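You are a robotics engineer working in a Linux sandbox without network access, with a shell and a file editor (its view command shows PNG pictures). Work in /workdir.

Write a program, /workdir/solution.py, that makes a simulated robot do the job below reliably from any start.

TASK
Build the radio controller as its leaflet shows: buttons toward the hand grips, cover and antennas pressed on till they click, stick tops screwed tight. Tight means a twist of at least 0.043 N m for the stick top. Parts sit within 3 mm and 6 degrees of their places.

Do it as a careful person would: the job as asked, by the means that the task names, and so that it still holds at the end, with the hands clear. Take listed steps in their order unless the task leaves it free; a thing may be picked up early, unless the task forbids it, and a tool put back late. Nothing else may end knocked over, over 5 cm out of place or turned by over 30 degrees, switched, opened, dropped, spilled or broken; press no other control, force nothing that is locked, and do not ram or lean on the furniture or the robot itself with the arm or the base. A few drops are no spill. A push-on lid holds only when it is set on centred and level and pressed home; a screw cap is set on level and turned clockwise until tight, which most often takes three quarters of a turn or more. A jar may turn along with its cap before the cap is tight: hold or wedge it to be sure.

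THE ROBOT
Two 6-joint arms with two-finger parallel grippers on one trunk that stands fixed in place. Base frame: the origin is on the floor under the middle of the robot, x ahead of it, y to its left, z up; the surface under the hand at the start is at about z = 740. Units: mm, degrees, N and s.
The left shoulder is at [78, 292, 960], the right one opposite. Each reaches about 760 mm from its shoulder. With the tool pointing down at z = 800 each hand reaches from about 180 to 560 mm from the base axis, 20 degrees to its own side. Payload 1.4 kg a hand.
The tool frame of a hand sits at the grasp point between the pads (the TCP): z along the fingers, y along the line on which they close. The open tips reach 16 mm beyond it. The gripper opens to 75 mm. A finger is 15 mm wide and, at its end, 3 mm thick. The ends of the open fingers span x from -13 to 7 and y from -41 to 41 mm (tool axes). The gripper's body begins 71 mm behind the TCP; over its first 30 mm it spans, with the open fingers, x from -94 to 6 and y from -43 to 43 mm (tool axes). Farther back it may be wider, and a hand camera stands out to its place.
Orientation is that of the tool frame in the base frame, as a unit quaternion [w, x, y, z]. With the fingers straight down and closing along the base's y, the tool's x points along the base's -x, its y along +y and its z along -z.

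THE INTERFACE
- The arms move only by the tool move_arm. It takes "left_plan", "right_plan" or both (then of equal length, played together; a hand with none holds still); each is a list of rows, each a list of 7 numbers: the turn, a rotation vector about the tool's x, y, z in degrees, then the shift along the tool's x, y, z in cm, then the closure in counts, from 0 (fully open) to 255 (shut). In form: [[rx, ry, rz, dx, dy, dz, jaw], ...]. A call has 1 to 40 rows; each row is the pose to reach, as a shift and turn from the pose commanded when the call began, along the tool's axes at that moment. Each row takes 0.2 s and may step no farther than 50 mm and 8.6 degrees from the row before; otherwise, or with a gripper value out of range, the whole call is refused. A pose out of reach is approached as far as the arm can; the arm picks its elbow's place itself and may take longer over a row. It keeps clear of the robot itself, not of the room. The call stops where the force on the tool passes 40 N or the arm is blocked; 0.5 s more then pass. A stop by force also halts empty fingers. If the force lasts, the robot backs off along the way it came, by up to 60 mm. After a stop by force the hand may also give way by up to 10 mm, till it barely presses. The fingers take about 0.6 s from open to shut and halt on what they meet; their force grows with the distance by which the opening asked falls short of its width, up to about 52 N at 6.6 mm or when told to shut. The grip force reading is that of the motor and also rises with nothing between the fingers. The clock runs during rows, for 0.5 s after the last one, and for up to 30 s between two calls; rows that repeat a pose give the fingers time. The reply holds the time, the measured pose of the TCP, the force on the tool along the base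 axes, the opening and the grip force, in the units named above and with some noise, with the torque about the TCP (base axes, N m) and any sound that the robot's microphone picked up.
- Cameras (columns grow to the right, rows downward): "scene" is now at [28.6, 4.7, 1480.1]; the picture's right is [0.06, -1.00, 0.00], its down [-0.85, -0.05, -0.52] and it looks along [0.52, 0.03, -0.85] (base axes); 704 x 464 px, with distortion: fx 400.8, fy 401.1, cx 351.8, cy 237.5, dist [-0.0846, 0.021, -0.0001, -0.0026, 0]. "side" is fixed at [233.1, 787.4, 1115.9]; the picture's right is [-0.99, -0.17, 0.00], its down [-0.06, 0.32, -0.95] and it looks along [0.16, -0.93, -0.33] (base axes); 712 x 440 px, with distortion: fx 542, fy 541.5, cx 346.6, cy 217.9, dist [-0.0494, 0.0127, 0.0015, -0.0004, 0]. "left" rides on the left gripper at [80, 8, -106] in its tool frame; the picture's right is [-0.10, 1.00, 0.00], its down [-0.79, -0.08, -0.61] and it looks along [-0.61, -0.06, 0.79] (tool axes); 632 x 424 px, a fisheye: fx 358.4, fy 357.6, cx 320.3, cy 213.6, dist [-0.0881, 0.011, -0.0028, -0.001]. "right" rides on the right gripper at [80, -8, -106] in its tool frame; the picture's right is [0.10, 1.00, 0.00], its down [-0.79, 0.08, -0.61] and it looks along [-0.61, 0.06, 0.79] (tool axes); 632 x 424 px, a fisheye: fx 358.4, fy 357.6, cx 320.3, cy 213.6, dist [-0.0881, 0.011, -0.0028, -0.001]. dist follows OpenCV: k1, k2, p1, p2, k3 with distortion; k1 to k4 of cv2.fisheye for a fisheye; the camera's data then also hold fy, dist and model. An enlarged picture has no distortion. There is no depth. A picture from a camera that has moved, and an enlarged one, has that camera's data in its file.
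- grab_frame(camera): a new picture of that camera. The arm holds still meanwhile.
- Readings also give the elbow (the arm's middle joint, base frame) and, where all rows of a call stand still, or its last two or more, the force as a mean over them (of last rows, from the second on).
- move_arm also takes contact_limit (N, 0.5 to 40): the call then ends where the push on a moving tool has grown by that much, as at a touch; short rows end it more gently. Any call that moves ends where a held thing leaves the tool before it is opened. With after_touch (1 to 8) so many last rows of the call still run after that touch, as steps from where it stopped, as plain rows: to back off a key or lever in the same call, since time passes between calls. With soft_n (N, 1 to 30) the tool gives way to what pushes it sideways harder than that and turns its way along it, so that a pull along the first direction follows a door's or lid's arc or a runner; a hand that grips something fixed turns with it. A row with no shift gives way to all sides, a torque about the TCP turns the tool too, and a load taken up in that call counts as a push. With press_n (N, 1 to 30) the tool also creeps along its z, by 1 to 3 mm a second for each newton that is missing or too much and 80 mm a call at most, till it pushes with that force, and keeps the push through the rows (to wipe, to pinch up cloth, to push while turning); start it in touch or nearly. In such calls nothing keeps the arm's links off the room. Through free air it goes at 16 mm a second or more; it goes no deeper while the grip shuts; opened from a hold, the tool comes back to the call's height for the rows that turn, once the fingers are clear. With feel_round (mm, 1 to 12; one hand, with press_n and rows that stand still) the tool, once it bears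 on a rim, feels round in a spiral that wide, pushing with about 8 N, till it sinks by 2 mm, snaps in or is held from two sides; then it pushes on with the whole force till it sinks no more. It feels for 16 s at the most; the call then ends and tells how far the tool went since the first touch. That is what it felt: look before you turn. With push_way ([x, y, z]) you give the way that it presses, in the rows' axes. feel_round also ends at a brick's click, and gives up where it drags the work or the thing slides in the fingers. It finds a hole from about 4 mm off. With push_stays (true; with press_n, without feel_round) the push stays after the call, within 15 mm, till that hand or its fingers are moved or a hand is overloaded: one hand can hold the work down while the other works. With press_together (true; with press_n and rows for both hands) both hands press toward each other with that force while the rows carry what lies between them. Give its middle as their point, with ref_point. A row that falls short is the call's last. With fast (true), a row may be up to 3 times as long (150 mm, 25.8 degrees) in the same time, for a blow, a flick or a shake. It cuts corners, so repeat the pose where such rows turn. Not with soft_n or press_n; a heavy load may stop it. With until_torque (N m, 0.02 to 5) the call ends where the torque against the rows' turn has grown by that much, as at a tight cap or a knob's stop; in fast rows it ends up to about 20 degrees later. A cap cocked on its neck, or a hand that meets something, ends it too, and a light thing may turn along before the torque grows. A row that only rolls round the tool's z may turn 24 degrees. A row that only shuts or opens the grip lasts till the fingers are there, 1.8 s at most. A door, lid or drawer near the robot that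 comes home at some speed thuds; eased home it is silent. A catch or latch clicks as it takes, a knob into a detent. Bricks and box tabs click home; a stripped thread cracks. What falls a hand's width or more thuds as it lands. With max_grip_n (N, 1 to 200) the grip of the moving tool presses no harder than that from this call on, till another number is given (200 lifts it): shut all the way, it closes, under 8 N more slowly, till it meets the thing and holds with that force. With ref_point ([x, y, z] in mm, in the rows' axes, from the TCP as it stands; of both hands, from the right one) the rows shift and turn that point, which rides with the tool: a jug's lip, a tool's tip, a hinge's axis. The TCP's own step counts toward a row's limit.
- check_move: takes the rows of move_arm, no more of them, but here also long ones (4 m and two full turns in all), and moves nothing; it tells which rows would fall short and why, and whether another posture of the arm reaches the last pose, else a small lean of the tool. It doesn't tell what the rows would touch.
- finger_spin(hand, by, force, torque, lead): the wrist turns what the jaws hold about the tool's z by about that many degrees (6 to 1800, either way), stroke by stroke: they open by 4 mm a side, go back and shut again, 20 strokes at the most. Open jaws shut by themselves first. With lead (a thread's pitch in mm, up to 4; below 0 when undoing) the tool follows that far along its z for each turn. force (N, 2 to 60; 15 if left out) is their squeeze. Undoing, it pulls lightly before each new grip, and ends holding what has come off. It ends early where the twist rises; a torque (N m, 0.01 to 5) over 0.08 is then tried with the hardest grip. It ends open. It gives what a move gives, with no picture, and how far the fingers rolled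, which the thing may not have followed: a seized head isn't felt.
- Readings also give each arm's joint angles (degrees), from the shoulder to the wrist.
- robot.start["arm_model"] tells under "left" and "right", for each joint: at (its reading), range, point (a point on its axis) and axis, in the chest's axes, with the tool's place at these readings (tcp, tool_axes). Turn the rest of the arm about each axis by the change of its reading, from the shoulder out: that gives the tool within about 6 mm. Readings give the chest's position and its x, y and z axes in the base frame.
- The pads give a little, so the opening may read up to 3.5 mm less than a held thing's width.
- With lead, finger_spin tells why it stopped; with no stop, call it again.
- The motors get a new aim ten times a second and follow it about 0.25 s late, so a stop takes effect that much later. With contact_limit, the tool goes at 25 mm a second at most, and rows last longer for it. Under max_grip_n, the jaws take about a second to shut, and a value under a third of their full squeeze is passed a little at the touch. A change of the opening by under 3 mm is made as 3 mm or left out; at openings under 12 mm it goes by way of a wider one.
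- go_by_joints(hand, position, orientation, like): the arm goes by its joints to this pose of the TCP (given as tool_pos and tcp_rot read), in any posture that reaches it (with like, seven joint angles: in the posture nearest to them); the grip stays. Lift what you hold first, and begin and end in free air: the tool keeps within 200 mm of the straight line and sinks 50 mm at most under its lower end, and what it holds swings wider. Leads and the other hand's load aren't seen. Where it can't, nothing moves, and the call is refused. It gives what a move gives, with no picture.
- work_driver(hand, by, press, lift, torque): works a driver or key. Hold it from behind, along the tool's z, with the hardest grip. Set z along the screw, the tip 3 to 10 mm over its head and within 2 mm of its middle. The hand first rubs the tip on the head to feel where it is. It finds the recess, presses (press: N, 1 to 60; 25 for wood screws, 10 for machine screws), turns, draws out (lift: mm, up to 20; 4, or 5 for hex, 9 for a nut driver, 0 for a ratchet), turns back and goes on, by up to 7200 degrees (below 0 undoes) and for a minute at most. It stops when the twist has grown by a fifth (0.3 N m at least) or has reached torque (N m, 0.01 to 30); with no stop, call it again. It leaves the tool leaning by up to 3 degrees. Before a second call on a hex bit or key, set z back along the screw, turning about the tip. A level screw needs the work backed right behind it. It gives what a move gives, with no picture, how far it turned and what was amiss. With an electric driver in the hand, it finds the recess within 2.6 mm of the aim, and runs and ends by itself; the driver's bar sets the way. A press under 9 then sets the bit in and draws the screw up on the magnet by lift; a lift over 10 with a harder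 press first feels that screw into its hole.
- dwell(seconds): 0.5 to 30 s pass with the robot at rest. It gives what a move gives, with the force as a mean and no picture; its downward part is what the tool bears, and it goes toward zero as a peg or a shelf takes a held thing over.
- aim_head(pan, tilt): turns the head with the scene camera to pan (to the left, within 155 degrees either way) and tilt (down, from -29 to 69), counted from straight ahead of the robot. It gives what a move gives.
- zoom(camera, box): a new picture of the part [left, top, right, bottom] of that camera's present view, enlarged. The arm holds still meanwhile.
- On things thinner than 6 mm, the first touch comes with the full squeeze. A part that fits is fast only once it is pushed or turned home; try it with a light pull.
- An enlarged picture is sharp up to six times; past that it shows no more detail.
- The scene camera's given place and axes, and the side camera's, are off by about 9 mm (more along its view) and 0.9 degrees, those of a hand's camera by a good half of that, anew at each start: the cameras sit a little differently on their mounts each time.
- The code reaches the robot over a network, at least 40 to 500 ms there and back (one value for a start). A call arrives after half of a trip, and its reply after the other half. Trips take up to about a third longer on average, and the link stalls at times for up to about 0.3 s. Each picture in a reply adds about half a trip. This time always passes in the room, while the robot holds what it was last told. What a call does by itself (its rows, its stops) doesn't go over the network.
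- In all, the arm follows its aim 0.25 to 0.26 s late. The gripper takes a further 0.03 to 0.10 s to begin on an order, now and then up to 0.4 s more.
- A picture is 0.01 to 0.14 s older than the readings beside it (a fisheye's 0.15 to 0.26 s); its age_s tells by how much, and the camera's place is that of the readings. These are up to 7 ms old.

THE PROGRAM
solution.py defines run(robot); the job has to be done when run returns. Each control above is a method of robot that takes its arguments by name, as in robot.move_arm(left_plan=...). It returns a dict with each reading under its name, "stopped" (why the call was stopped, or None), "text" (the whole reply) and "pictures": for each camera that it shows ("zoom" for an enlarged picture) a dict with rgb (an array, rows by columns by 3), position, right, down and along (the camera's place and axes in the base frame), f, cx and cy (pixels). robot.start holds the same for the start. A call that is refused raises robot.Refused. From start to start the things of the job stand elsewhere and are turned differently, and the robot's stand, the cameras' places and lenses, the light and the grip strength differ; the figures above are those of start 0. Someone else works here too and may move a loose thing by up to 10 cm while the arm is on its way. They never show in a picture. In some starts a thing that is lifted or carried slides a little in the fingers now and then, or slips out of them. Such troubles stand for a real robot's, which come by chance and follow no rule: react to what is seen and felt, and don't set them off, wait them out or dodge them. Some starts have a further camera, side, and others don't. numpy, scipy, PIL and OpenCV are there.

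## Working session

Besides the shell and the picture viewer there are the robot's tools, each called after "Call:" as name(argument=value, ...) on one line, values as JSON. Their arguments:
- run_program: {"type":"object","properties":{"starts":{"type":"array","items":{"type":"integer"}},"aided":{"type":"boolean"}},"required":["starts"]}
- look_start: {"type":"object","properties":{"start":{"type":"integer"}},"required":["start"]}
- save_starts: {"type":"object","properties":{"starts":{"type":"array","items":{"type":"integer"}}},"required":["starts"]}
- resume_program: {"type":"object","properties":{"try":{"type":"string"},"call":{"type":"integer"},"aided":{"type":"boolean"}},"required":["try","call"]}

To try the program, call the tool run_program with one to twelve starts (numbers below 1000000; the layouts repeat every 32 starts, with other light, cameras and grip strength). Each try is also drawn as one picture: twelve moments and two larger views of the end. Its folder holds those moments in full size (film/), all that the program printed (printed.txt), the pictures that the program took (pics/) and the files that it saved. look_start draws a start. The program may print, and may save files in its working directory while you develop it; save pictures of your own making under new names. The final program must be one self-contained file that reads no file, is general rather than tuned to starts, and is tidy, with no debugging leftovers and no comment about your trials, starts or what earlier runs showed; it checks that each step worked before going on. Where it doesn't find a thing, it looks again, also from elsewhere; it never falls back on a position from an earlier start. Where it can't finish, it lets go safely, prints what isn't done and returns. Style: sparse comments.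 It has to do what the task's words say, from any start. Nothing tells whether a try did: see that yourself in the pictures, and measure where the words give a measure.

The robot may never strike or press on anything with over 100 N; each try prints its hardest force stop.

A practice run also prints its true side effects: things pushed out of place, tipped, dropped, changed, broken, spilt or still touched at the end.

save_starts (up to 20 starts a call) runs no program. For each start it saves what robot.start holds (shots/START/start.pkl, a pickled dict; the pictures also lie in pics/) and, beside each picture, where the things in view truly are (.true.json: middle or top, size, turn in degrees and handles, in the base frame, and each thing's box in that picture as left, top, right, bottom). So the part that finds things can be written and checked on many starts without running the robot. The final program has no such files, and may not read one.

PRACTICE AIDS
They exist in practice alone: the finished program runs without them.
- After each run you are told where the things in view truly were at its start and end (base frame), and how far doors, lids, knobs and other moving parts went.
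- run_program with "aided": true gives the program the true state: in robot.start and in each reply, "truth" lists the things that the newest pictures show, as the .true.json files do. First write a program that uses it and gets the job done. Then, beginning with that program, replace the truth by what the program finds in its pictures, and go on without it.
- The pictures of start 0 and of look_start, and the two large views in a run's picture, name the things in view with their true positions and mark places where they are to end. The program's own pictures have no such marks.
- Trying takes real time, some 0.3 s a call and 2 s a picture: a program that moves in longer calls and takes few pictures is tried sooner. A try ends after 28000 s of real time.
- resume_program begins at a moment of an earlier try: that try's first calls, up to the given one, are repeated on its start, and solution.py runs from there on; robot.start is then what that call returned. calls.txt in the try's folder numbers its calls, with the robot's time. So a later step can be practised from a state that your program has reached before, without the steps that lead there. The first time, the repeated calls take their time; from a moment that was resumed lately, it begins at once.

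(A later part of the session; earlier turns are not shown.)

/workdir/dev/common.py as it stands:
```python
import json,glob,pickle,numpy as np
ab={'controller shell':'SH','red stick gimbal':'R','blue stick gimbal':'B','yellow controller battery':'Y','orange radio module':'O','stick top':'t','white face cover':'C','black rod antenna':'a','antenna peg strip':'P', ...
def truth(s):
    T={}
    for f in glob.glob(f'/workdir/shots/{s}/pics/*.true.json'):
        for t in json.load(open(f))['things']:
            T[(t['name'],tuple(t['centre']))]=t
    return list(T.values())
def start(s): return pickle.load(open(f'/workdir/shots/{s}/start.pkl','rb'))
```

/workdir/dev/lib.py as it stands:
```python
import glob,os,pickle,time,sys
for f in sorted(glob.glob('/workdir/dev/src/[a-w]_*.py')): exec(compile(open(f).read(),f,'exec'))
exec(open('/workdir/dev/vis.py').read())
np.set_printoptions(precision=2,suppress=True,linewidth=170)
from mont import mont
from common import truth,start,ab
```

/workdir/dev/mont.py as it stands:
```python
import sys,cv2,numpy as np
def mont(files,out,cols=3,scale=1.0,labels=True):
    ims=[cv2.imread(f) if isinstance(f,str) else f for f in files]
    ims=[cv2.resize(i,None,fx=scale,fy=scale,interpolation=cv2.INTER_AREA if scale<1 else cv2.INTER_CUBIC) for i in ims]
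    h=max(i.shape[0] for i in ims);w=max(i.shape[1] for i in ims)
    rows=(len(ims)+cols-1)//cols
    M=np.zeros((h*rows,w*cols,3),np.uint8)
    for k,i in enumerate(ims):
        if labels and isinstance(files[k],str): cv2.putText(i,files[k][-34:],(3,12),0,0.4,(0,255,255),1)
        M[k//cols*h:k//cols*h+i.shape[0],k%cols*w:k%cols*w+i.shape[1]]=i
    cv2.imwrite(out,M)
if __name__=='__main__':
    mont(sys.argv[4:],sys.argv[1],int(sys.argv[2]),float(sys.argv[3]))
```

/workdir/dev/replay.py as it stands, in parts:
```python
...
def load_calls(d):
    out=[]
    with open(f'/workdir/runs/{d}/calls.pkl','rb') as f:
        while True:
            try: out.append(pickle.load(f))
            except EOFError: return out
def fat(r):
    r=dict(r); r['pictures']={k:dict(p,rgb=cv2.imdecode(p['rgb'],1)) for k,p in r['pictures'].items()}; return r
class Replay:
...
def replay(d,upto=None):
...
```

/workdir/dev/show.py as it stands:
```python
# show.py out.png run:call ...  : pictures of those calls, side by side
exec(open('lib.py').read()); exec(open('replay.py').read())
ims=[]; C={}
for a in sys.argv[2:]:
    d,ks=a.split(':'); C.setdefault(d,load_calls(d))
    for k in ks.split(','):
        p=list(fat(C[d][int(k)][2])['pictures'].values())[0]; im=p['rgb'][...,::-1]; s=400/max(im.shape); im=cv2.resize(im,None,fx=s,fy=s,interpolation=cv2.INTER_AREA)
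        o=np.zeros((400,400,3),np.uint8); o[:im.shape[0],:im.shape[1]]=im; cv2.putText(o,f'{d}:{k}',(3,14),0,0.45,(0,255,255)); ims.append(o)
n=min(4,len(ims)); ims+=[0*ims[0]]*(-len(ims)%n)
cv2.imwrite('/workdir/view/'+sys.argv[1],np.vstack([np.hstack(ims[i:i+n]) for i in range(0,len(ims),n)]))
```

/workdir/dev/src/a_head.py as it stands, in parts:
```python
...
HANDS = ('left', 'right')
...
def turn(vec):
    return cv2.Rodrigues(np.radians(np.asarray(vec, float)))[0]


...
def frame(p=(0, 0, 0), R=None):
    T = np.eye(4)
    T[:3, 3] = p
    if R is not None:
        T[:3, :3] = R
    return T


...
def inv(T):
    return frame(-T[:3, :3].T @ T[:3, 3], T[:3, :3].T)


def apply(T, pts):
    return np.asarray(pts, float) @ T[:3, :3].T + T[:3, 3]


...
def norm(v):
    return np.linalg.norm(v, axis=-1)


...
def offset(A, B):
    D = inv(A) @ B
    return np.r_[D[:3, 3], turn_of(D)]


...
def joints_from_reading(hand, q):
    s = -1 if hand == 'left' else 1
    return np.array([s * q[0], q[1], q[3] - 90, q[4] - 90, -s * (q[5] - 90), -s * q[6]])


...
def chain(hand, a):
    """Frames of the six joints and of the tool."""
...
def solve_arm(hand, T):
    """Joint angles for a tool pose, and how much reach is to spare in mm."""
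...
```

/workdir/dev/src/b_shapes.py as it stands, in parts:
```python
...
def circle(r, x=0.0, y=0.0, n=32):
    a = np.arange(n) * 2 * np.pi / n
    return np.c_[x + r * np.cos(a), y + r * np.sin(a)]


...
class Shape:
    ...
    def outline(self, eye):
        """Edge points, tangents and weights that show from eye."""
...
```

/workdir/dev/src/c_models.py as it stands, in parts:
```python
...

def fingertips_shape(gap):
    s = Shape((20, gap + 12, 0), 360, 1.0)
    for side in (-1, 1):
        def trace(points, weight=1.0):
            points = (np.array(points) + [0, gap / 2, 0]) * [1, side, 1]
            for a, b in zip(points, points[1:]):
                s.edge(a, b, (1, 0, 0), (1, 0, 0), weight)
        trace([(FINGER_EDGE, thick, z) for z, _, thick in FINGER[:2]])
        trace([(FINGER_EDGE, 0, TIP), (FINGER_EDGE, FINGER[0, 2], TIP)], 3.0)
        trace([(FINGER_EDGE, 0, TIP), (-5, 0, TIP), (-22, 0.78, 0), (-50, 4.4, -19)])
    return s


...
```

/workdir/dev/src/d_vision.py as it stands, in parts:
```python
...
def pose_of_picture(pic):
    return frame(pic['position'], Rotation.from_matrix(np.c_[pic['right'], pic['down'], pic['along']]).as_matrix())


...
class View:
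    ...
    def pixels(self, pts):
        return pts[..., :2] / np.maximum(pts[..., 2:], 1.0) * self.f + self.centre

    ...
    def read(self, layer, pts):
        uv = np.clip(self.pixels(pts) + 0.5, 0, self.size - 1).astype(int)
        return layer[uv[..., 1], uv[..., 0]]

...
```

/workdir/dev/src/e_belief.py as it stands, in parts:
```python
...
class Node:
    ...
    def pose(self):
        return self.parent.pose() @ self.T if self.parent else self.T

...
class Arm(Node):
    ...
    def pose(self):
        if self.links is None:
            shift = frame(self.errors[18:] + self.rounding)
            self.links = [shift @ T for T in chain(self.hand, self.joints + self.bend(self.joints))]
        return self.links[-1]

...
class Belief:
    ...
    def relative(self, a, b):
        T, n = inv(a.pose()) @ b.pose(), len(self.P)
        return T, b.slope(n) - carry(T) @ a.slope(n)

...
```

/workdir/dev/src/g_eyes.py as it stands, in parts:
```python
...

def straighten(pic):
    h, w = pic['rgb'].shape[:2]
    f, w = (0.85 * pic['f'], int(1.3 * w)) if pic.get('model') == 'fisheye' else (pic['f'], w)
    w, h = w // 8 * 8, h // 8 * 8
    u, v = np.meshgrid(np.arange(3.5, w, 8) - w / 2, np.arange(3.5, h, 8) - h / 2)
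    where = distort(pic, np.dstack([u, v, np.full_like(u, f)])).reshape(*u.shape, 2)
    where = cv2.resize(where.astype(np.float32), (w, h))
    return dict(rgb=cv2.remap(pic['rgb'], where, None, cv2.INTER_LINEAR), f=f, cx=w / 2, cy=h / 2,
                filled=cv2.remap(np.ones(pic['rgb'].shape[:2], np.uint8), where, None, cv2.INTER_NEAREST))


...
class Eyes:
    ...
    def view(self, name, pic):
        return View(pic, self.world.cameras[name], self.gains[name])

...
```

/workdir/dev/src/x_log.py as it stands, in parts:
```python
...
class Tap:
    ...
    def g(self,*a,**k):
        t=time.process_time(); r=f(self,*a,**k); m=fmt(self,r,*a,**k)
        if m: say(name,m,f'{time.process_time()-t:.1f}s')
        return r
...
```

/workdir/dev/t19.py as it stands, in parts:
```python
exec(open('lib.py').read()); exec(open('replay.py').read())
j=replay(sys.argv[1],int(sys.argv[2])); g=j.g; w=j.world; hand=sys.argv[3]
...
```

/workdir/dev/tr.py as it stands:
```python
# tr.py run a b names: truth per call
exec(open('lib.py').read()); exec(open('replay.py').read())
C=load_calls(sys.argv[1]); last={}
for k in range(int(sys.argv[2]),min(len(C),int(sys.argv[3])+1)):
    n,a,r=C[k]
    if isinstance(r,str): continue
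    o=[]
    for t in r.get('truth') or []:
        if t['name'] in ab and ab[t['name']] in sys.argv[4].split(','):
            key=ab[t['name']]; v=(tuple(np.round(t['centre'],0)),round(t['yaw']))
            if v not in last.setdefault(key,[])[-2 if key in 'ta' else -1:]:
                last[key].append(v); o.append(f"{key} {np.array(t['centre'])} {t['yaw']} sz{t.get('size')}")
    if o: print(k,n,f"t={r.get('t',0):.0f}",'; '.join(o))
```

```bash
cd /workdir/runs; grep -B14 "TROUBLE" 017_start0/log.txt | grep -v "as a mean" | cut -c1-150 | tail -32; grep -B3 "TROUBLE" 017_start4/log.txt | cut -c1-150; grep "PLAN batt" 017_start4/log.txt | cut -c1-80
```

```text
[165] hover 9 [-0.04 -0.87 17.48 -0.34 -0.01 -0.1 ] [ 0.31 -1.56 16.14 -0.49 -0.04 -0.11] [0.09 0.15 0.07 0.15 0.13 0.39]
[167] track shell e0.86 c1.00 seen0.39 [411.47 102.03 740.05] yaw -43.6 lean 0.0 0.1s
[167] track red e0.80 c0.97 seen0.39 [378.36 133.36 744.77] yaw -43.7 lean 0.3 0.0s
[167] track blue e0.74 c0.68 seen0.44 [444.52  70.67 744.81] yaw -44.1 lean 0.4 0.0s
[167] track battery e0.94 c1.00 seen0.77 [412.   102.26 745.05] yaw -43.7 lean 0.4 0.0s
[167] track module e0.79 c0.50 seen0.85 [441.04 133.03 760.1 ] yaw -43.5 lean 0.2 0.0s
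[167] hover 3 [-0.89  0.24 15.33  0.24  0.01  0.27] [-0.01 -0.16 15.15  0.18 -0.04  0.15] [0.09 0.15 0.07 0.14 0.12 0.38]
[168] in [-0.36  1.79 11.13  0.47  0.09 -0.16] [-2.7 -2.8  2.1]
[169] track shell e0.89 c1.00 seen0.40 [411.42 102.16 740.05] yaw -43.7 lean 0.0 0.1s
[169] track red e0.78 c0.92 seen0.39 [378.36 133.52 744.78] yaw -43.7 lean 0.3 0.0s
[169] track blue e0.73 c0.62 seen0.40 [444.44  70.75 744.81] yaw -44.1 lean 0.4 0.0s
[169] track battery e0.94 c1.00 seen0.76 [411.89 102.38 745.06] yaw -43.8 lean 0.4 0.0s
[169] track module e0.83 c0.50 seen0.71 [442.09 134.33 755.61] yaw -43.8 lean 0.4 0.0s
[169] seen [-0.07  1.49 10.65  0.41  0.08 -0.04]
[169] TROUBLE the radio module does not go home
--
[478] match    red n3 r18 e0.73 c1.00 seen0.13 0.1s
[478] track red none [379.81 135.42 744.79] yaw -43.9 lean 0.2 0.1s
[478] match    battery n1 r1 none 0.0s
[478] match    battery n3 r18 none 0.0s
[478] track battery none [413.26 104.2  745.04] yaw -43.9 lean 0.3 0.0s
[478] track module e0.87 c1.00 seen0.35 [442.47 134.93 744.83] yaw -44.1 lean 0.3 0.0s
[478] track top e0.80 c1.00 seen1.00 [379.66 135.88 781.68] yaw 74.5 lean 0.1 0.0s
[478] track antenna e0.81 c0.98 seen1.00 [403.55 172.68 756.54] yaw -43.9 lean 0.1 0.0s
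[478] RESULT antenna [-0.32  0.04  0.58  0.09 -0.13 -0.  ]
[478] PLAN antenna left 45 13.5 True 1.740808471808378 3.6562950752369328
[480] scan left missing [] leaflet 1.49 0.0s
[481] match    antenna n1 r10 e0.19 c0.06 seen1.00 0.1s
[481] match    antenna n1 r20 e0.21 c0.21 seen0.92 0.0s
[481] track antenna none [659.2  -15.29 748.  ] yaw -30.0 lean 0.0 0.1s
[481] TROUBLE the antenna is not where it was
[119] match    battery n12 r12 e0.23 c0.43 seen1.00 0.1s
[119] identify battery False [615.27  58.98 740.  ] yaw -77.0 lean 0.0 0.1s
[119] scan left missing ['battery'] leaflet 1.66 0.3s
[119] TROUBLE things have been moved
--
[128] match    battery n12 r12 e0.18 c0.29 seen1.00 0.1s
[128] identify battery False [615.52  59.05 740.  ] yaw -76.8 lean 0.0 0.1s
[128] scan left missing ['battery'] leaflet 1.66 0.4s
[128] TROUBLE things have been moved
--
[137] match    battery n1 r5 e0.28 c0.79 seen1.00 0.1s
[137] match    battery n3 r18 e0.40 c1.00 seen1.00 0.0s
[137] track battery none [615.91  59.07 739.98] yaw -76.7 lean 0.0 0.1s
[137] TROUBLE the battery is not where it was
--
[146] match    battery n1 r21 e0.21 c0.00 seen0.77 0.1s
[146] match    battery n3 r28 e0.07 c1.00 seen0.12 0.0s
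[146] track battery none [615.9   59.03 740.  ] yaw -76.7 lean 0.0 0.1s
[146] TROUBLE the battery is not where it was
--
[154] match    battery n1 r21 e0.27 c0.00 seen0.54 0.1s
[154] match    battery n3 r27 e0.26 c0.00 seen0.24 0.0s
[154] track battery none [615.94  58.97 740.  ] yaw -76.9 lean 0.0 0.1s
[154] TROUBLE the battery is not where it was
[115] PLAN battery left 36 30 True 1.9898518797286375 2.5800709013142704
[124] PLAN battery left 36 30 True 2.5392152456695367 2.5800709013142704
[133] PLAN battery left 36 30 True 3.0187534167066117 2.5800709013142704
[142] PLAN battery right 48 30 False 2.068185662343482 1.2552633979342904
[151] PLAN battery right 48 30 False 2.507364344796664 1.2552633979342904
[159] PLAN battery left 41 30 True 2.8987553151308196 3.45298208156566
```

```bash
cd /workdir/dev; python3 show.py a.png 017_start4:117,118,137,146 017_start0:480,481 017_start4:145,154; python3 tr.py 017_start4 110 165 Y,a,P | sed 's/ sz[^]]*]//g'; python3 tr.py 017_start0 440 500 a,P | sed 's/ sz[^]]*]//g' | head -30;  awk -F'[][]' '$2>=115 && $2<=147' ../runs/017_start4/log.txt | grep "identify\|track" | cut -c1-120
```

```text
110 zoom t=0 Y [617.  62. 750.] -76.0; a [513.  28. 790.] -36.0; a [557.  -3. 790.] -36.0; P [535.  12. 748.] -36.0
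440 move_arm t=832 a [613.  14. 790.] -36.0; a [657. -18. 790.] -36.0; P [635.  -2. 748.] -36.0
459 move_arm t=873 a [613.  13. 810.] -37.0; a [656. -18. 790.] -36.0
461 move_arm t=877 a [401. 169. 829.] -50.0
463 move_arm t=879 a [401. 170. 816.] -50.0; a [656. -18. 790.] -36.0
465 move_arm t=881 a [400. 169. 810.] -50.0
466 zoom t=0 a [401. 169. 810.] -50.0; a [656. -18. 790.] -36.0
467 move_arm t=883 a [401. 169. 809.] -50.0
469 move_arm t=885 a [402. 168. 810.] -50.0; a [656. -18. 790.] -36.0
470 move_arm t=887 a [401. 168. 800.] -50.0
471 move_arm t=888 a [402. 168. 799.] -50.0; a [656. -18. 790.] -36.0
474 move_arm t=892 a [401. 168. 798.] -50.0
475 move_arm t=894 a [401. 169. 798.] -50.0; a [656. -18. 790.] -36.0
494 move_arm t=924 a [657. -18. 790.] -36.0
495 move_arm t=926 a [401. 169. 798.] -50.0; a [657. -18. 808.] -36.0
497 move_arm t=929 a [481.  93. 825.] -50.0
498 zoom t=0 a [401. 169. 798.] -50.0
499 move_arm t=932 a [482.  95. 819.] -51.0
[115] track shell e0.89 c1.00 seen0.87 [378.47 140.27 740.  ] yaw 98.5 lean 0.0 0.1s
[115] track red none [385.54  94.7  744.73] yaw -81.6 lean 0.2 0.0s
[115] track blue e0.91 c1.00 seen0.89 [371.69 185.68 744.85] yaw 99.2 lean 0.1 0.0s
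[118] track battery none [615.27  58.98 740.  ] yaw -77.0 lean 0.0 0.1s
[119] identify battery False [615.27  58.98 740.  ] yaw -77.0 lean 0.0 0.1s
[123] track cover e0.80 c0.97 seen1.41 [232.67  62.75 739.99] yaw -35.6 lean 0.0 0.0s
[124] identify battery True [615.52  59.05 740.  ] yaw 103.2 lean 0.0 0.1s
[127] track battery none [615.52  59.05 740.  ] yaw -76.8 lean 0.0 0.1s
[128] identify battery False [615.52  59.05 740.  ] yaw -76.8 lean 0.0 0.1s
[132] track cover e0.80 c0.97 seen1.41 [232.68  62.74 739.99] yaw -35.6 lean 0.0 0.0s
[133] identify battery True [615.48  58.98 740.  ] yaw 103.1 lean 0.0 0.1s
[136] track battery e0.95 c1.00 seen1.00 [615.91  59.07 739.98] yaw -76.7 lean 0.0 0.1s
[137] track battery none [615.91  59.07 739.98] yaw -76.7 lean 0.0 0.1s
[141] track cover e0.80 c0.97 seen1.41 [232.77  62.48 739.99] yaw -35.6 lean 0.0 0.0s
[142] identify battery True [615.9   59.03 740.  ] yaw 103.3 lean 0.0 0.1s
[146] track battery none [615.9   59.03 740.  ] yaw -76.7 lean 0.0 0.1s
```

View /workdir/view/a.png

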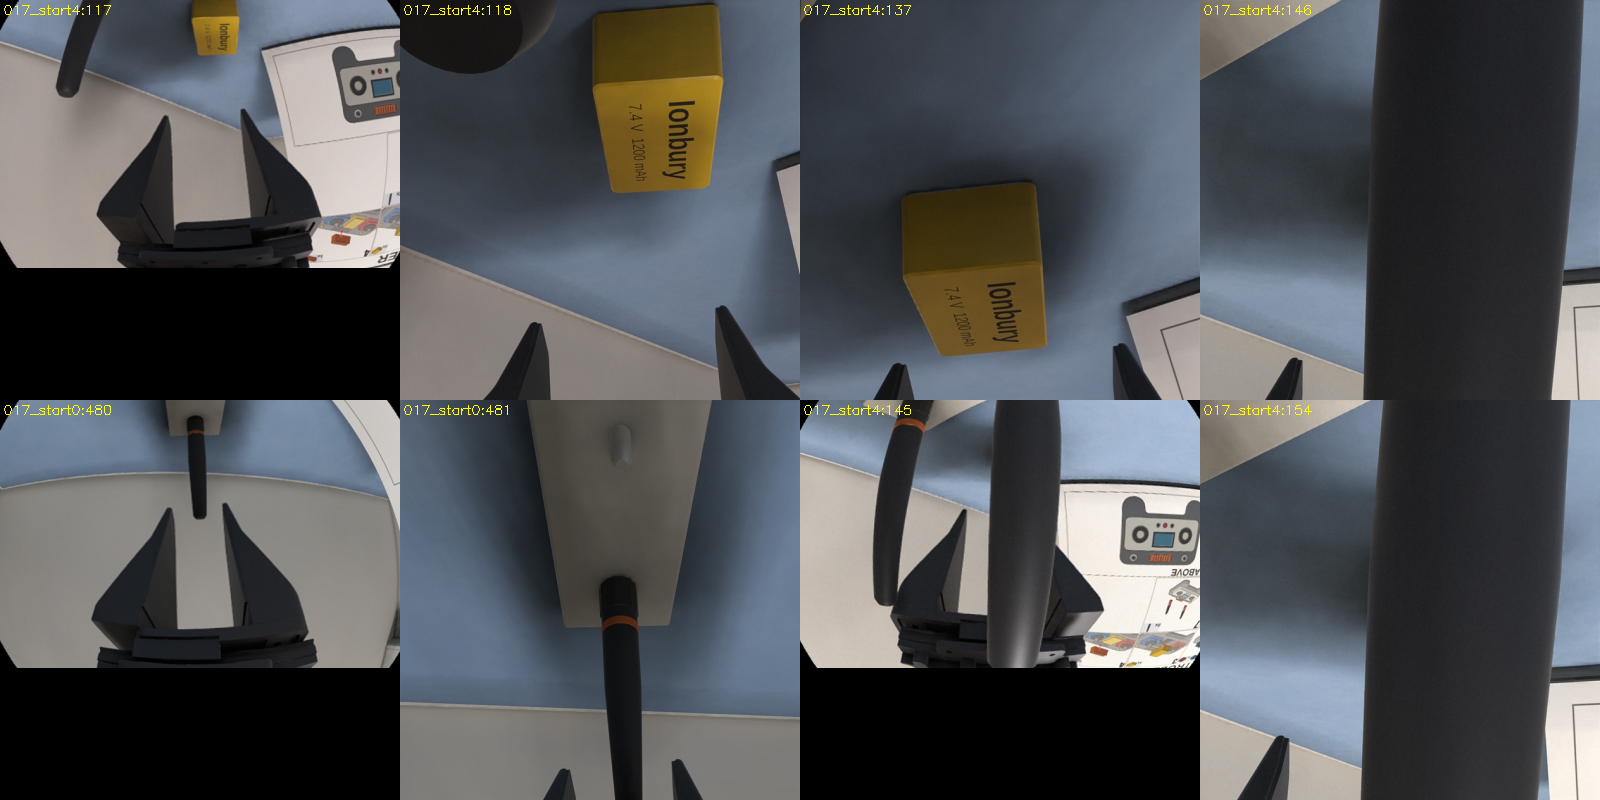

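```bash
cd /workdir/dev; cat vis.py; cat > t21.py <<'E'
# overlay the expected shapes on the picture of a call
exec(open('lib.py').read()); exec(open('replay.py').read())
ims=[]
for a in sys.argv[2:]:
    d,k=a.split(':'); k=int(k); j=replay(d,k-1); g=j.g; w=j.world; n,kw,r=load_calls(d)[k]; r=fat(r)
    pic=r['pictures']['zoom'] if n=='zoom' else g['straighten'](r['pictures'][kw['camera']])
    v=j.eyes.view(kw['camera'],pic); im=v.rgb[...,::-1].copy()
    for t in w.things:
        if t.placed:
            T=w.relative(v.camera,t)[0]; pts=t.shape.outline(inv(T)[:3,3])[0]
            for u in v.pixels(apply(T,pts)):
                if abs(u).max()<2000: cv2.circle(im,tuple(int(x) for x in u),1,(0,255,0),-1)
    if kw['camera'] in HANDS:
        arm=w.arms[kw['camera']]; T=w.relative(v.camera,arm)[0]
        for u in v.pixels(apply(T,g['fingertips_shape'](arm.gap).edges[:,:3])): cv2.circle(im,tuple(int(x) for x in u),1,(0,0,255),-1)
        print(a,'joints',arm.joints,'errors',arm.errors,'sd',np.sqrt(np.diag(w.P))[arm.at],'cam',v.camera.pose()[:3,3],'age',pic.get('age_s'))
    ims.append(cv2.resize(im,(520,520)))
cv2.imwrite('/workdir/view/'+sys.argv[1],np.hstack(ims))
E
python3 t21.py a.png 017_start4:118 017_start4:137
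```

```text
def overlay(view,items,im=None,gamma=0.7):
    if im is None: im=(255*(view.rgb[...,::-1]/255.)**gamma).astype(np.uint8).copy()
    for k,(shape,T) in enumerate(items):
        pts=view.features(shape,T,[o for j,o in enumerate(items) if j!=k])[0]
        for u,v in view.pixels(apply(T,pts)): cv2.circle(im,(int(round(u*16)),int(round(v*16))),10,(0,255,0),-1,cv2.LINE_AA,4)
    return im
017_start4:118 joints [-27.4  76.1 -62.  -38.9  23.3  31.8] errors [ -0.07  -0.14   0.19  -3.83  -0.51   2.86  -0.     0.    -0.    -0.     0.    -0.    -0.04   0.09  -0.02  -1.01   0.06  -0.03 -14.34   4.15   2.51] sd [0.38 0.25 0.32 0.25 0.11 0.38 0.11 0.13 0.11 0.2  0.25 0.25 0.18 0.12 0.07 0.76 0.6  0.18 2.71 2.94 0.88] cam [477.    37.23 837.23] age 0.164
battery: things have been moved
battery: things have been moved
017_start4:137 joints [-27.3  77.5 -64.7 -38.1  23.   31.7] errors [ -0.18   0.18  -0.19  -3.92  -0.5    2.95  -0.05  -0.14  -0.05  -0.03  -0.01   0.04  -0.09  -0.1    0.01  -0.63   0.11  -0.   -16.38   4.97   3.11] sd [0.35 0.21 0.28 0.23 0.11 0.3  0.09 0.11 0.11 0.18 0.22 0.22 0.18 0.09 0.06 0.49 0.54 0.18 2.6  2.8  0.85] cam [479.26  34.77 839.45] age 0.183
```

View /workdir/view/a.png

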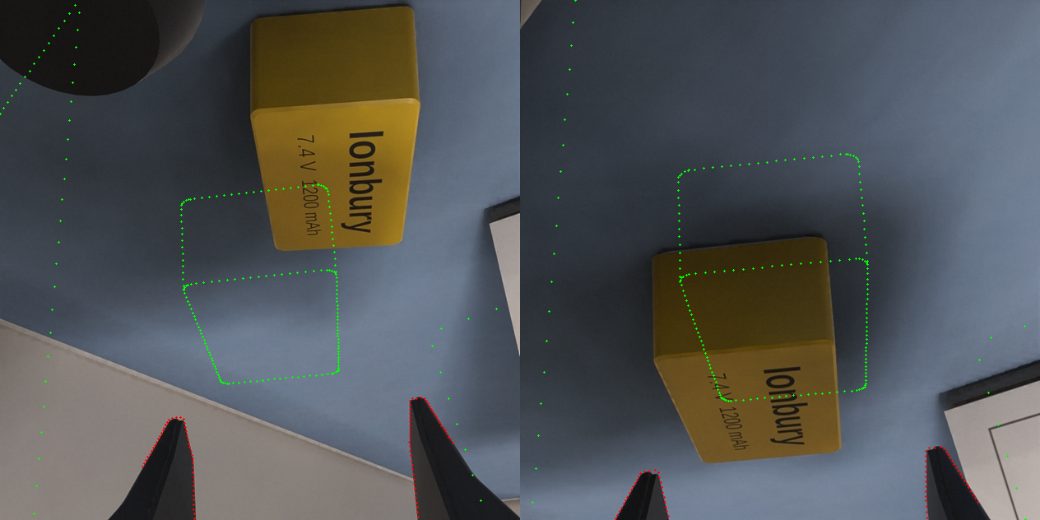

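```bash
cd /workdir/dev; cat > t22.py <<'E'
exec(open('lib.py').read()); exec(open('replay.py').read())
for d in sys.argv[1:]:
    C=load_calls(d); st=C[0][2]
    tool=lambda r,h: frame(r[h+'_tool_pos'],chain(h,joints_from_reading(h,r[h+'_joint angles']))[-1][:3,:3])
    T={h:tool(st,h) for h in HANDS}; M={h:inv(T[h])@pose_of_picture(st['pictures'][h]) for h in HANDS}
    for k,(n,a,r) in enumerate(C):
        if n=='move_arm': T={h:tool(r,h) for h in HANDS}; last=r
        elif a.get('camera') in HANDS:
            h=a['camera']; p=list(r['pictures'].values())[0]; e=offset(T[h]@M[h],pose_of_picture(p))
            if norm(e[:3])>0.8 or norm(e[3:])>0.5: print(d,k,n,e,a.get('box'),p['f'],p['cx'],p['cy'])
E
python3 t22.py 017_start4 017_start0 017_start6 017_start9| head -40
```

```text
017_start4 46 zoom [ 0.37 -0.54 -0.61 -0.03 -0.06 -0.02] [197, 86, 450, 339] 793.4 306.8 318.9
017_start4 62 grab_frame [-1.19 -0.47  0.03  0.05  0.17  0.01] None 358.4 320.3 213.6
017_start4 63 zoom [-1.12 -0.5  -0.09  0.06  0.18  0.02] [231, 76, 412, 255] 1136.2 311.5 488.7
017_start4 65 zoom [-0.98  0.08 -0.03 -0.02 -0.01 -0.09] [221, 83, 426, 287] 1001.9 305.1 409.4
017_start4 67 zoom [-1.46 -0.06  0.05 -0.05  0.01  0.09] [202, 91, 443, 331] 846.0 309.4 323.6
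017_start4 71 zoom [-1.4   0.03 -0.28 -0.02 -0.    0.15] [203, 86, 445, 328] 837.5 305.2 335.1
017_start4 73 zoom [ 0.53 -1.73 -1.4   0.02  0.02 -0.  ] [150, 10, 502, 360] 476.3 302.2 380.5
017_start4 75 zoom [-0.25 -1.89 -1.23 -0.02  0.07  0.05] [198, 63, 451, 314] 776.4 304.0 385.2
017_start4 77 zoom [-0.25 -1.65 -0.99 -0.03  0.02  0.14] [197, 65, 454, 320] 764.3 301.3 373.7
017_start4 83 zoom [ 0.11 -2.06 -1.12 -0.01 -0.03  0.09] [191, 64, 456, 328] 737.1 307.1 363.1
017_start4 88 zoom [-0.07 -1.7  -1.11  0.04 -0.03  0.06] [219, 58, 428, 265] 953.9 305.4 480.3
017_start4 90 grab_frame [ 0.02 -1.64 -1.13 -0.07  0.03  0.06] None 358.4 320.3 213.6
017_start4 91 zoom [ 0.02 -1.64 -1.13 -0.05  0.02  0.05] [225, 55, 410, 237] 1083.2 326.0 551.2
017_start4 93 zoom [ 0.31 -1.6  -0.93 -0.07 -0.06 -0.1 ] [220, 67, 428, 273] 968.9 303.7 454.8
017_start4 95 zoom [ 0.51 -1.04 -0.93 -0.07 -0.09  0.09] [204, 87, 447, 330] 832.6 300.8 330.5
017_start4 98 zoom [ 0.25 -1.86 -0.94 -0.04  0.    0.01] [202, 87, 446, 330] 830.6 305.2 330.6
017_start4 100 zoom [-2.29 -0.58 -0.42 -0.05  0.01 -0.05] [148, 0, 499, 348] 467.5 308.1 403.3
017_start4 102 zoom [-2.51 -0.26 -0.07 -0.07 -0.01  0.11] [194, 50, 450, 305] 753.3 311.1 413.4
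017_start4 104 zoom [-2.32 -0.45 -0.28 -0.08 -0.07  0.05] [195, 53, 453, 310] 749.2 305.4 402.5
017_start4 110 zoom [-2.49 -0.38 -0.12 -0.05  0.05  0.01] [188, 56, 458, 325] 714.4 308.5 376.8
017_start4 115 zoom [-2.47 -0.78 -0.11 -0.1  -0.01 -0.01] [220, 34, 433, 243] 903.3 295.6 545.5
017_start4 117 grab_frame [-0.63 -8.11  2.52  0.54  0.03  0.37] None 358.4 320.3 213.6
017_start4 118 zoom [-1.34 -9.67  3.56  0.37  0.02  0.27] [199, 16, 418, 230] 848.6 353.6 584.0
017_start4 119 zoom [-1.49 -9.65  3.86  0.29  0.01  0.22] [204, 0, 473, 167] 648.3 265.4 615.2
017_start4 126 grab_frame [-2.42  2.68  3.19 -1.11 -0.11 -0.71] None 358.4 320.3 213.6
017_start4 127 zoom [-2.6   2.29  3.53 -1.16 -0.12 -0.74] [203, 17, 423, 231] 846.6 339.1 579.1
017_start4 128 zoom [-2.46  0.31  3.44 -0.85 -0.07 -0.53] [198, 0, 464, 172] 659.5 285.9 612.1
017_start4 135 grab_frame [-0.2  -4.63  2.2   0.35  0.07  0.22] None 358.4 320.3 213.6
017_start4 136 zoom [-1.89 -2.31  3.29 -0.34 -0.04 -0.22] [202, 13, 425, 230] 828.2 337.3 582.6
017_start4 137 zoom [-1.29 -4.24  2.89  0.02 -0.01  0.03] [226, 21, 411, 200] 1030.3 322.5 665.4
017_start4 162 grab_frame [-0.59 -0.89  0.61 -0.01 -0.09  0.  ] None 358.4 320.3 213.6
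017_start4 163 zoom [-0.58 -0.92  0.51 -0.01 -0.1   0.01] [221, 0, 411, 180] 963.6 331.3 718.6
017_start4 165 zoom [-0.34 -0.7   0.96 -0.01 -0.01  0.03] [215, 48, 414, 243] 992.0 335.8 537.9
017_start4 167 zoom [-0.28 -0.45  1.07 -0.03 -0.03 -0.01] [215, 92, 420, 296] 1010.4 325.3 380.1
017_start4 172 zoom [-0.51 -0.8   1.05 -0.04  0.02 -0.04] [220, 72, 424, 275] 995.5 310.3 446.1
017_start4 174 zoom [-0.27 -0.83  1.14 -0.05  0.   -0.02] [144, 0, 492, 321] 472.9 321.4 427.8
017_start4 176 zoom [-0.75 -1.34  1.33 -0.08  0.05 -0.03] [186, 30, 453, 295] 696.2 318.0 447.4
017_start4 178 zoom [-0.32 -0.96  1.21 -0.06 -0.04 -0.04] [186, 35, 455, 302] 695.5 315.2 432.0
017_start4 184 zoom [-0.18 -0.49  1.04 -0.06 -0.04 -0.02] [186, 44, 458, 315] 696.2 311.2 404.2
017_start4 189 zoom [-0.44 -0.77  0.9  -0.06  0.02  0.02] [191, 0, 453, 242] 672.4 311.0 546.2Traceback (most recent call last):
  File "/workdir/dev/t22.py", line 10, in <module>
    if norm(e[:3])>0.8 or norm(e[3:])>0.5: print(d,k,n,e,a.get('box'),p['f'],p['cx'],p['cy'])
                                           ~~~~~^^^^^^^^^^^^^^^^^^^^^^^^^^^^^^^^^^^^^^^^^^^^^
BrokenPipeError: [Errno 32] Broken pipe
```

```bash
cd /workdir/dev; python3 show.py a.png 017_start4:117,119,126,127,128,135,136,137; cat > t23.py <<'E'
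exec(open('lib.py').read()); exec(open('replay.py').read())
rec=[r for r in pickle.load(open('/tmp/moves.pkl','rb')) if r['s']==4 and 114<=r['k']<=139]
C=load_calls('017_start4')
for r in rec:
    print(r['k'],r['h'],len(r['aims']),'t',C[r['k']][2]['t'],'aim',r['aims'][-1],'miss',r['after']-r['aims'][-1],r['force'],C[r['k']][2][r['h']+'_moment'])
    if r['k']==125: print(r['aims'])
for k in (117,118,119,126,127,128,135,136,137):
    r=C[k][2]; p=list(r['pictures'].values())[0]; print(k,[x for x in r if x not in('pictures','truth')],r['text'][:60],p['position'],p['age_s'])
E
python3 t23.py; sed -n 116,140p ../runs/017_start4/calls.txt | cut -c1-60
```

```text
114 left 8 t 99.0 aim [-13.62  21.14  26.96 -46.08   1.03 109.86] miss [ 0.12  0.26  0.24 -0.02 -0.23 -0.16] [0.7, 0.2, -0.3] [0.03, -0.02, 0.0]
116 left 14 t 104.2 aim [-27.41  75.62 -61.97 -39.64  23.27  31.45] miss [ 0.01  0.48 -0.03  0.74  0.03  0.35] [5.7, -2.4, -0.3] [-0.05, 0.03, 0.04]
120 left 2 t 106.8 aim [-27.41  75.62 -61.97 -39.64  23.27  31.45] miss [ 0.01  1.98 -0.63  0.64  0.03  0.15] [7.4, -3.6, -0.3] [0.03, 0.06, 0.01]
121 left 8 t 109.2 aim [-27.18  69.53 -60.49 -34.31  23.03  31.34] miss [-0.02 -0.43  2.09 -1.19  0.17  0.26] [-1.6, 0.7, -0.4] [0.05, 0.01, -0.01]
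125 left 3 t 113.1 aim [-27.51  78.37 -67.81 -37.16  22.65  31.89] miss [ 0.11  0.83 -0.69  1.86  0.25 -0.09] [-0.8, 1.7, 0.0] [0.05, 0.05, 0.0]
[[-27.35  72.54 -62.49 -36.04  22.8   31.7 ]
 [-27.48  76.24 -65.47 -37.17  22.69  31.83]
 [-27.51  78.37 -67.81 -37.16  22.65  31.89]]
129 left 2 t 115.6 aim [-27.51  78.37 -67.81 -37.16  22.65  31.89] miss [ 0.21 -1.17  3.21 -1.24  0.15 -0.09] [-4.0, 2.4, -0.3] [-0.01, -0.04, -0.01]
130 left 7 t 117.7 aim [-27.34  69.55 -60.07 -36.85  22.77  31.78] miss [ 0.04  0.65 -0.43  0.25  0.03  0.02] [0.1, -0.2, -0.4] [-0.02, -0.03, 0.05]
134 left 3 t 121.7 aim [-27.28  76.74 -64.12 -39.27  23.02  31.47] miss [-0.02  0.76 -0.58  1.17 -0.02  0.23] [-7.0, 2.8, -0.8] [-0.02, -0.05, 0.0]
138 left 2 t 124.3 aim [-27.28  76.74 -64.12 -39.27  23.02  31.47] miss [-0.02  2.06 -2.18  1.67 -0.02  0.23] [4.9, -3.5, -0.5] [0.02, 0.02, 0.0]
139 left 7 t 126.4 aim [-27.19  69.83 -59.95 -35.98  22.78  31.57] miss [ 0.09  0.87 -1.15  0.58  0.12  0.13] [-6.3, 3.2, 0.2] [-0.04, -0.02, 0.05]
117 ['stopped', 'text', 'taken'] taken [484.9  48.  831.6] 0.194
118 ['stopped', 'text', '2.37 times; it has an f, cx and cy of its own'] 2.37 times; it has an f, cx and cy of its own [485.4  47.6 829.7] 0.164
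119 ['stopped', 'text', '1.81 times; it has an f, cx and cy of its own'] 1.81 times; it has an f, cx and cy of its own [485.7  47.5 829.6] 0.187
126 ['stopped', 'text', 'taken'] taken [490.6  44.5 841.5] 0.194
127 ['stopped', 'text', '2.36 times; it has an f, cx and cy of its own'] 2.36 times; it has an f, cx and cy of its own [490.8  44.4 841. ] 0.164
128 ['stopped', 'text', '1.84 times; it has an f, cx and cy of its own'] 1.84 times; it has an f, cx and cy of its own [490.   44.7 839.2] 0.177
135 ['stopped', 'text', 'taken'] taken [488.2  47.2 833.6] 0.174
136 ['stopped', 'text', '2.31 times; it has an f, cx and cy of its own'] 2.31 times; it has an f, cx and cy of its own [490.2  45.5 835.2] 0.187
137 ['stopped', 'text', '2.87 times; it has an f, cx and cy of its own'] 2.87 times; it has an f, cx and cy of its own [489.1  46.2 833.6] 0.183
116 104.2 s move_arm
117 104.4 s grab_frame
118 104.7 s zoom
119 105.2 s zoom
120 106.8 s move_arm
121 109.2 s move_arm
122 109.4 s grab_frame
123 109.8 s zoom
124 110.2 s zoom
125 113.1 s move_arm
126 113.3 s grab_frame
127 113.7 s zoom
128 114.2 s zoom
129 115.6 s move_arm
130 117.7 s move_arm
131 118.0 s grab_frame
132 118.4 s zoom
133 118.8 s zoom
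134 121.7 s move_arm
135 121.9 s grab_frame
136 122.3 s zoom
137 122.7 s zoom
138 124.3 s move_arm
139 126.4 s move_arm
140 126.6 s grab_frame
```

View /workdir/view/a.png

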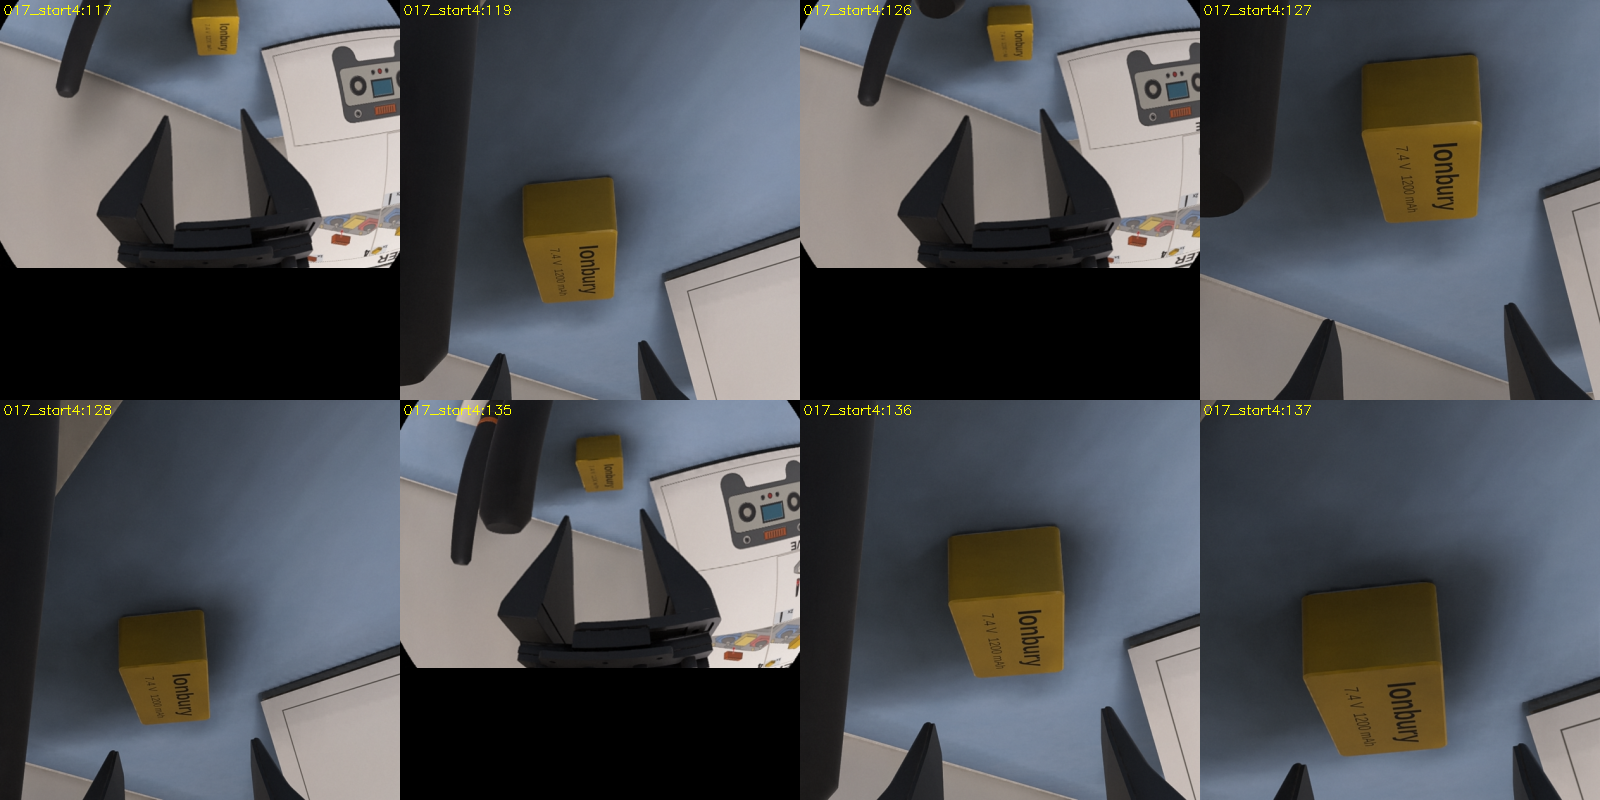

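```bash
cd /workdir/dev; cat > t24.py <<'E'
exec(open('lib.py').read()); exec(open('replay.py').read())
out=[]
for d in sorted(os.listdir('../runs')):
    if not d.startswith(tuple(sys.argv[1:])): continue
    C=load_calls(d); last=C[0][2]; seq=[]; k0=0
    cmd={h:chain(h,joints_from_reading(h,last[h+'_joint angles']))[-1] for h in HANDS}
    M={h:inv(cmd[h])@pose_of_picture(last['pictures'][h]) for h in HANDS}
    for k,(n,a,r) in enumerate(C):
        if n=='move_arm':
            if seq:
                q=joints_from_reading(hh,last[hh+'_joint angles']); T=chain(hh,q)[-1]
                rot=max(norm(offset(T@M[hh],P)[3:]) for P in seq)
                out.append((solve_arm(hh,cmd[hh])[1],d,k0,hh,len(seq),np.ptp([P[:3,3] for P in seq],axis=0).max(),rot,q,norm(last[hh+'_force'])))
            h='left' if 'left_plan' in a else 'right'; row=np.array(a[h+'_plan'][-1]); cmd[h]=cmd[h]@frame(row[3:6]*10,turn(row[:3]))
            if r['stopped']: cmd[h]=chain(h,joints_from_reading(h,r[h+'_joint angles']))[-1]
            last=r; seq=[]; k0=k
        elif a.get('camera') in HANDS and (not seq or a['camera']==hh):
            hh=a['camera']; seq.append(pose_of_picture(list(r['pictures'].values())[0]))
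out.sort(key=lambda o:o[0])
for o in out:
    if o[0]<7 or o[5]>0.6 or o[6]>0.3: print(f'{o[0]:.1f}',*o[1:5],f'ptp {o[5]:.1f} rot {o[6]:.2f}',o[7].round(0),f'F{o[8]:.1f}')
print(len(out),np.histogram([o[0] for o in out],[0,3,5,7,10,15,20,30,50])[0])
E
python3 t24.py 017 016
```

```text
1.4 017_start4 125 left 3 ptp 2.3 rot 1.38 [-27.  79. -68. -35.  23.  32.] F1.9
2.4 017_start0 479 left 2 ptp 7.9 rot 1.41 [-28.  71. -64. -56.  -4.  -0.] F8.2
2.9 017_start4 134 left 3 ptp 2.0 rot 0.42 [-27.  78. -65. -38.  23.  32.] F7.6
3.3 017_start10 119 right 1 ptp 0.0 rot 0.16 [ 47.  75. -64. -14. -22. -84.] F7.8
3.3 017_start0 487 right 2 ptp 0.1 rot 0.53 [ 24.  70. -63. -52.   6.   4.] F4.9
3.5 017_start10 135 right 1 ptp 0.0 rot 0.15 [ 47.  69. -63.  -8. -22. -84.] F5.9
3.5 017_start10 121 right 1 ptp 0.0 rot 0.18 [ 47.  75. -62. -16. -22. -84.] F7.1
3.5 017_start10 132 right 1 ptp 0.0 rot 0.21 [ 47.  74. -63. -12. -22. -84.] F1.2
3.6 017_start3 125 right 1 ptp 0.0 rot 0.05 [ 62.  76. -62. -17.   1.  24.] F3.7
3.8 017_start3 120 right 1 ptp 0.0 rot 0.14 [ 62.  75. -62. -17.   1.  24.] F2.5
3.9 017_start10 117 right 1 ptp 0.0 rot 0.09 [ 48.  73. -62. -14. -22. -84.] F6.8
4.0 017_start4 116 left 3 ptp 2.0 rot 0.65 [-27.  76. -62. -39.  23.  32.] F6.2
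4.1 017_start3 127 right 1 ptp 0.0 rot 0.08 [ 62.  75. -62. -16.   1.  24.] F5.5
4.2 017_start3 134 right 1 ptp 0.0 rot 0.11 [ 62.  75. -62. -18.   1.  24.] F3.9
4.2 017_start3 138 right 1 ptp 0.0 rot 0.13 [ 62.  75. -62. -17.   1.  24.] F7.1
4.4 017_start10 127 right 1 ptp 0.0 rot 0.17 [ 48.  77. -64. -16. -22. -84.] F8.3
4.5 017_start3 129 right 1 ptp 0.0 rot 0.16 [ 62.  75. -63. -16.   1.  24.] F5.5
4.5 017_start3 145 right 1 ptp 0.0 rot 0.12 [ 62.  74. -62. -16.   1.  24.] F3.6
4.7 017_start3 143 right 1 ptp 0.0 rot 0.07 [ 62.  75. -61. -18.   1.  24.] F4.3
4.8 017_start3 136 right 1 ptp 0.0 rot 0.06 [ 62.  74. -60. -17.   1.  24.] F4.0
5.4 017_start3 147 right 1 ptp 0.0 rot 0.10 [ 62.  74. -59. -19.   1.  24.] F6.2
5.5 017_start3 152 right 1 ptp 0.0 rot 0.04 [ 62.  74. -59. -19.   1.  24.] F4.7
6.5 017_start17 393 left 2 ptp 0.1 rot 0.13 [-34.  64. -59. -29.   2.   8.] F8.4
6.9 017_start9 239 left 3 ptp 0.7 rot 0.35 [-11.  74. -57. -48.  -1.   2.] F4.5
7.9 017_start11 426 left 2 ptp 0.1 rot 0.41 [-25.  66. -55. -55.  -3.  -2.] F10.6
9.0 017_start6 95 right 5 ptp 0.8 rot 0.59 [ 19.  70. -55. -20.  30.  76.] F2.1
10.7 017_start16 425 right 2 ptp 3.3 rot 0.30 [ 26.  61. -53.  -6.   1. -99.] F7.1
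12.2 017_start4 449 left 3 ptp 2.3 rot 1.23 [-24.  62. -51. -12. -10. 111.] F3.4
13.3 017_start0 40 left 3 ptp 0.1 rot 0.65 [ -26.   65.  -50.  -17.   -2. -101.] F8.9
13.7 017_start11 301 right 2 ptp 0.1 rot 0.32 [ 26.  69. -49. -48.   4.   6.] F10.2
14.4 017_start9 486 left 2 ptp 0.0 rot 0.58 [-30.  61. -49. -17.  13. -99.] F9.1
17.7 017_start0 44 left 1 ptp 0.0 rot 0.48 [ -26.   66.  -46.  -22.   -2. -100.] F7.8
20.4 016_start0 112 left 2 ptp 0.0 rot 0.31 [-37.  66. -43. -58.  15.  26.] F9.7
23.9 017_start9 116 left 2 ptp 0.3 rot 0.33 [ -43.   64.  -41.  -30.   12. -104.] F5.3
24.5 017_start0 108 left 1 ptp 0.0 rot 0.50 [-37.  68. -40. -63.  15.  26.] F8.1
26.0 017_start3 199 left 2 ptp 0.6 rot 0.32 [-45.  61. -39. -24.   0.  74.] F7.5
26.5 017_start10 88 left 5 ptp 1.4 rot 0.34 [-31.  64. -41. -52. -14. -18.] F8.2
29.0 017_start16 91 left 2 ptp 0.3 rot 0.35 [-26.  60. -38. -34. -10. -50.] F4.0
31.3 017_start6 149 right 1 ptp 0.0 rot 0.41 [ 48.  62. -36. -52.   9.  16.] F0.7
31.6 017_start6 158 right 1 ptp 0.0 rot 0.37 [ 48.  62. -35. -53.  10.  16.] F7.7
31.7 017_start6 138 right 1 ptp 0.0 rot 0.37 [ 48.  61. -36. -50.   9.  16.] F7.1
38.3 017_start9 195 right 2 ptp 1.3 rot 0.26 [ 47.  59. -32. -34.  -2. -36.] F7.1
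46.7 017_start11 125 left 5 ptp 3.0 rot 0.42 [ -32.   55.  -27.  -31.    0. -112.] F4.7
48.8 017_start6 174 left 2 ptp 0.4 rot 0.40 [-43.  56. -25. -29.   0.  -1.] F7.2
55.0 016_start31 313 right 1 ptp 0.0 rot 0.32 [ 16.  54. -23. -27.  10. -50.] F3.2
64.0 016_start15 129 left 2 ptp 0.7 rot 0.18 [-54.  23. -18.  -4.  -2.  -3.] F2.8
68.3 017_start9 62 left 1 ptp 0.0 rot 0.38 [ -1.  54. -16. -29.  -5.  40.] F7.4
71.4 016_start31 187 right 3 ptp 0.7 rot 0.45 [-17.  52. -15. -30.  -7.  35.] F6.5
77.7 017_start6 187 left 1 ptp 0.0 rot 0.37 [-18.  50. -13. -35.   0.  84.] F5.4
88.7 017_start0 152 right 1 ptp 0.0 rot 0.39 [ 48.  51.  -8. -84.   1.  -2.] F1.9
91.9 017_start14 342 left 3 ptp 0.9 rot 0.12 [ 27.  14.  -6. -10.  -3.  -2.] F2.7
93.3 017_start16 152 right 2 ptp 0.9 rot 0.09 [ 58.  44.  -5. -44.  22.  74.] F3.1
115.0 017_start0 29 right 4 ptp 0.1 rot 0.52 [28.  8.  2. -8.  2.  1.] F2.0
125.5 017_start4 284 left 2 ptp 0.0 rot 0.31 [-26.  33.   6. -34.   0.  97.] F2.2
135.3 017_start9 225 left 1 ptp 0.0 rot 0.31 [ -7.  37.   8. -46.   1.  47.] F1.1
157.3 016_start31 46 right 1 ptp 0.0 rot 0.36 [ 44.  37.  15. -55.  -0. -33.] F1.5
245.8 017_start6 37 left 1 ptp 0.0 rot 0.32 [ 10.  17.  40. -56.   1.  46.] F2.3
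259.0 016_start31 299 right 2 ptp 0.1 rot 0.31 [ 42.  18.  44. -68.  11. -99.] F3.3
312.5 017_start3 36 left 2 ptp 0.7 rot 0.16 [-13.  -4.  57. -53.   0. -60.] F1.4
1233 [  3  17   4   6  28  38  89 122]
```

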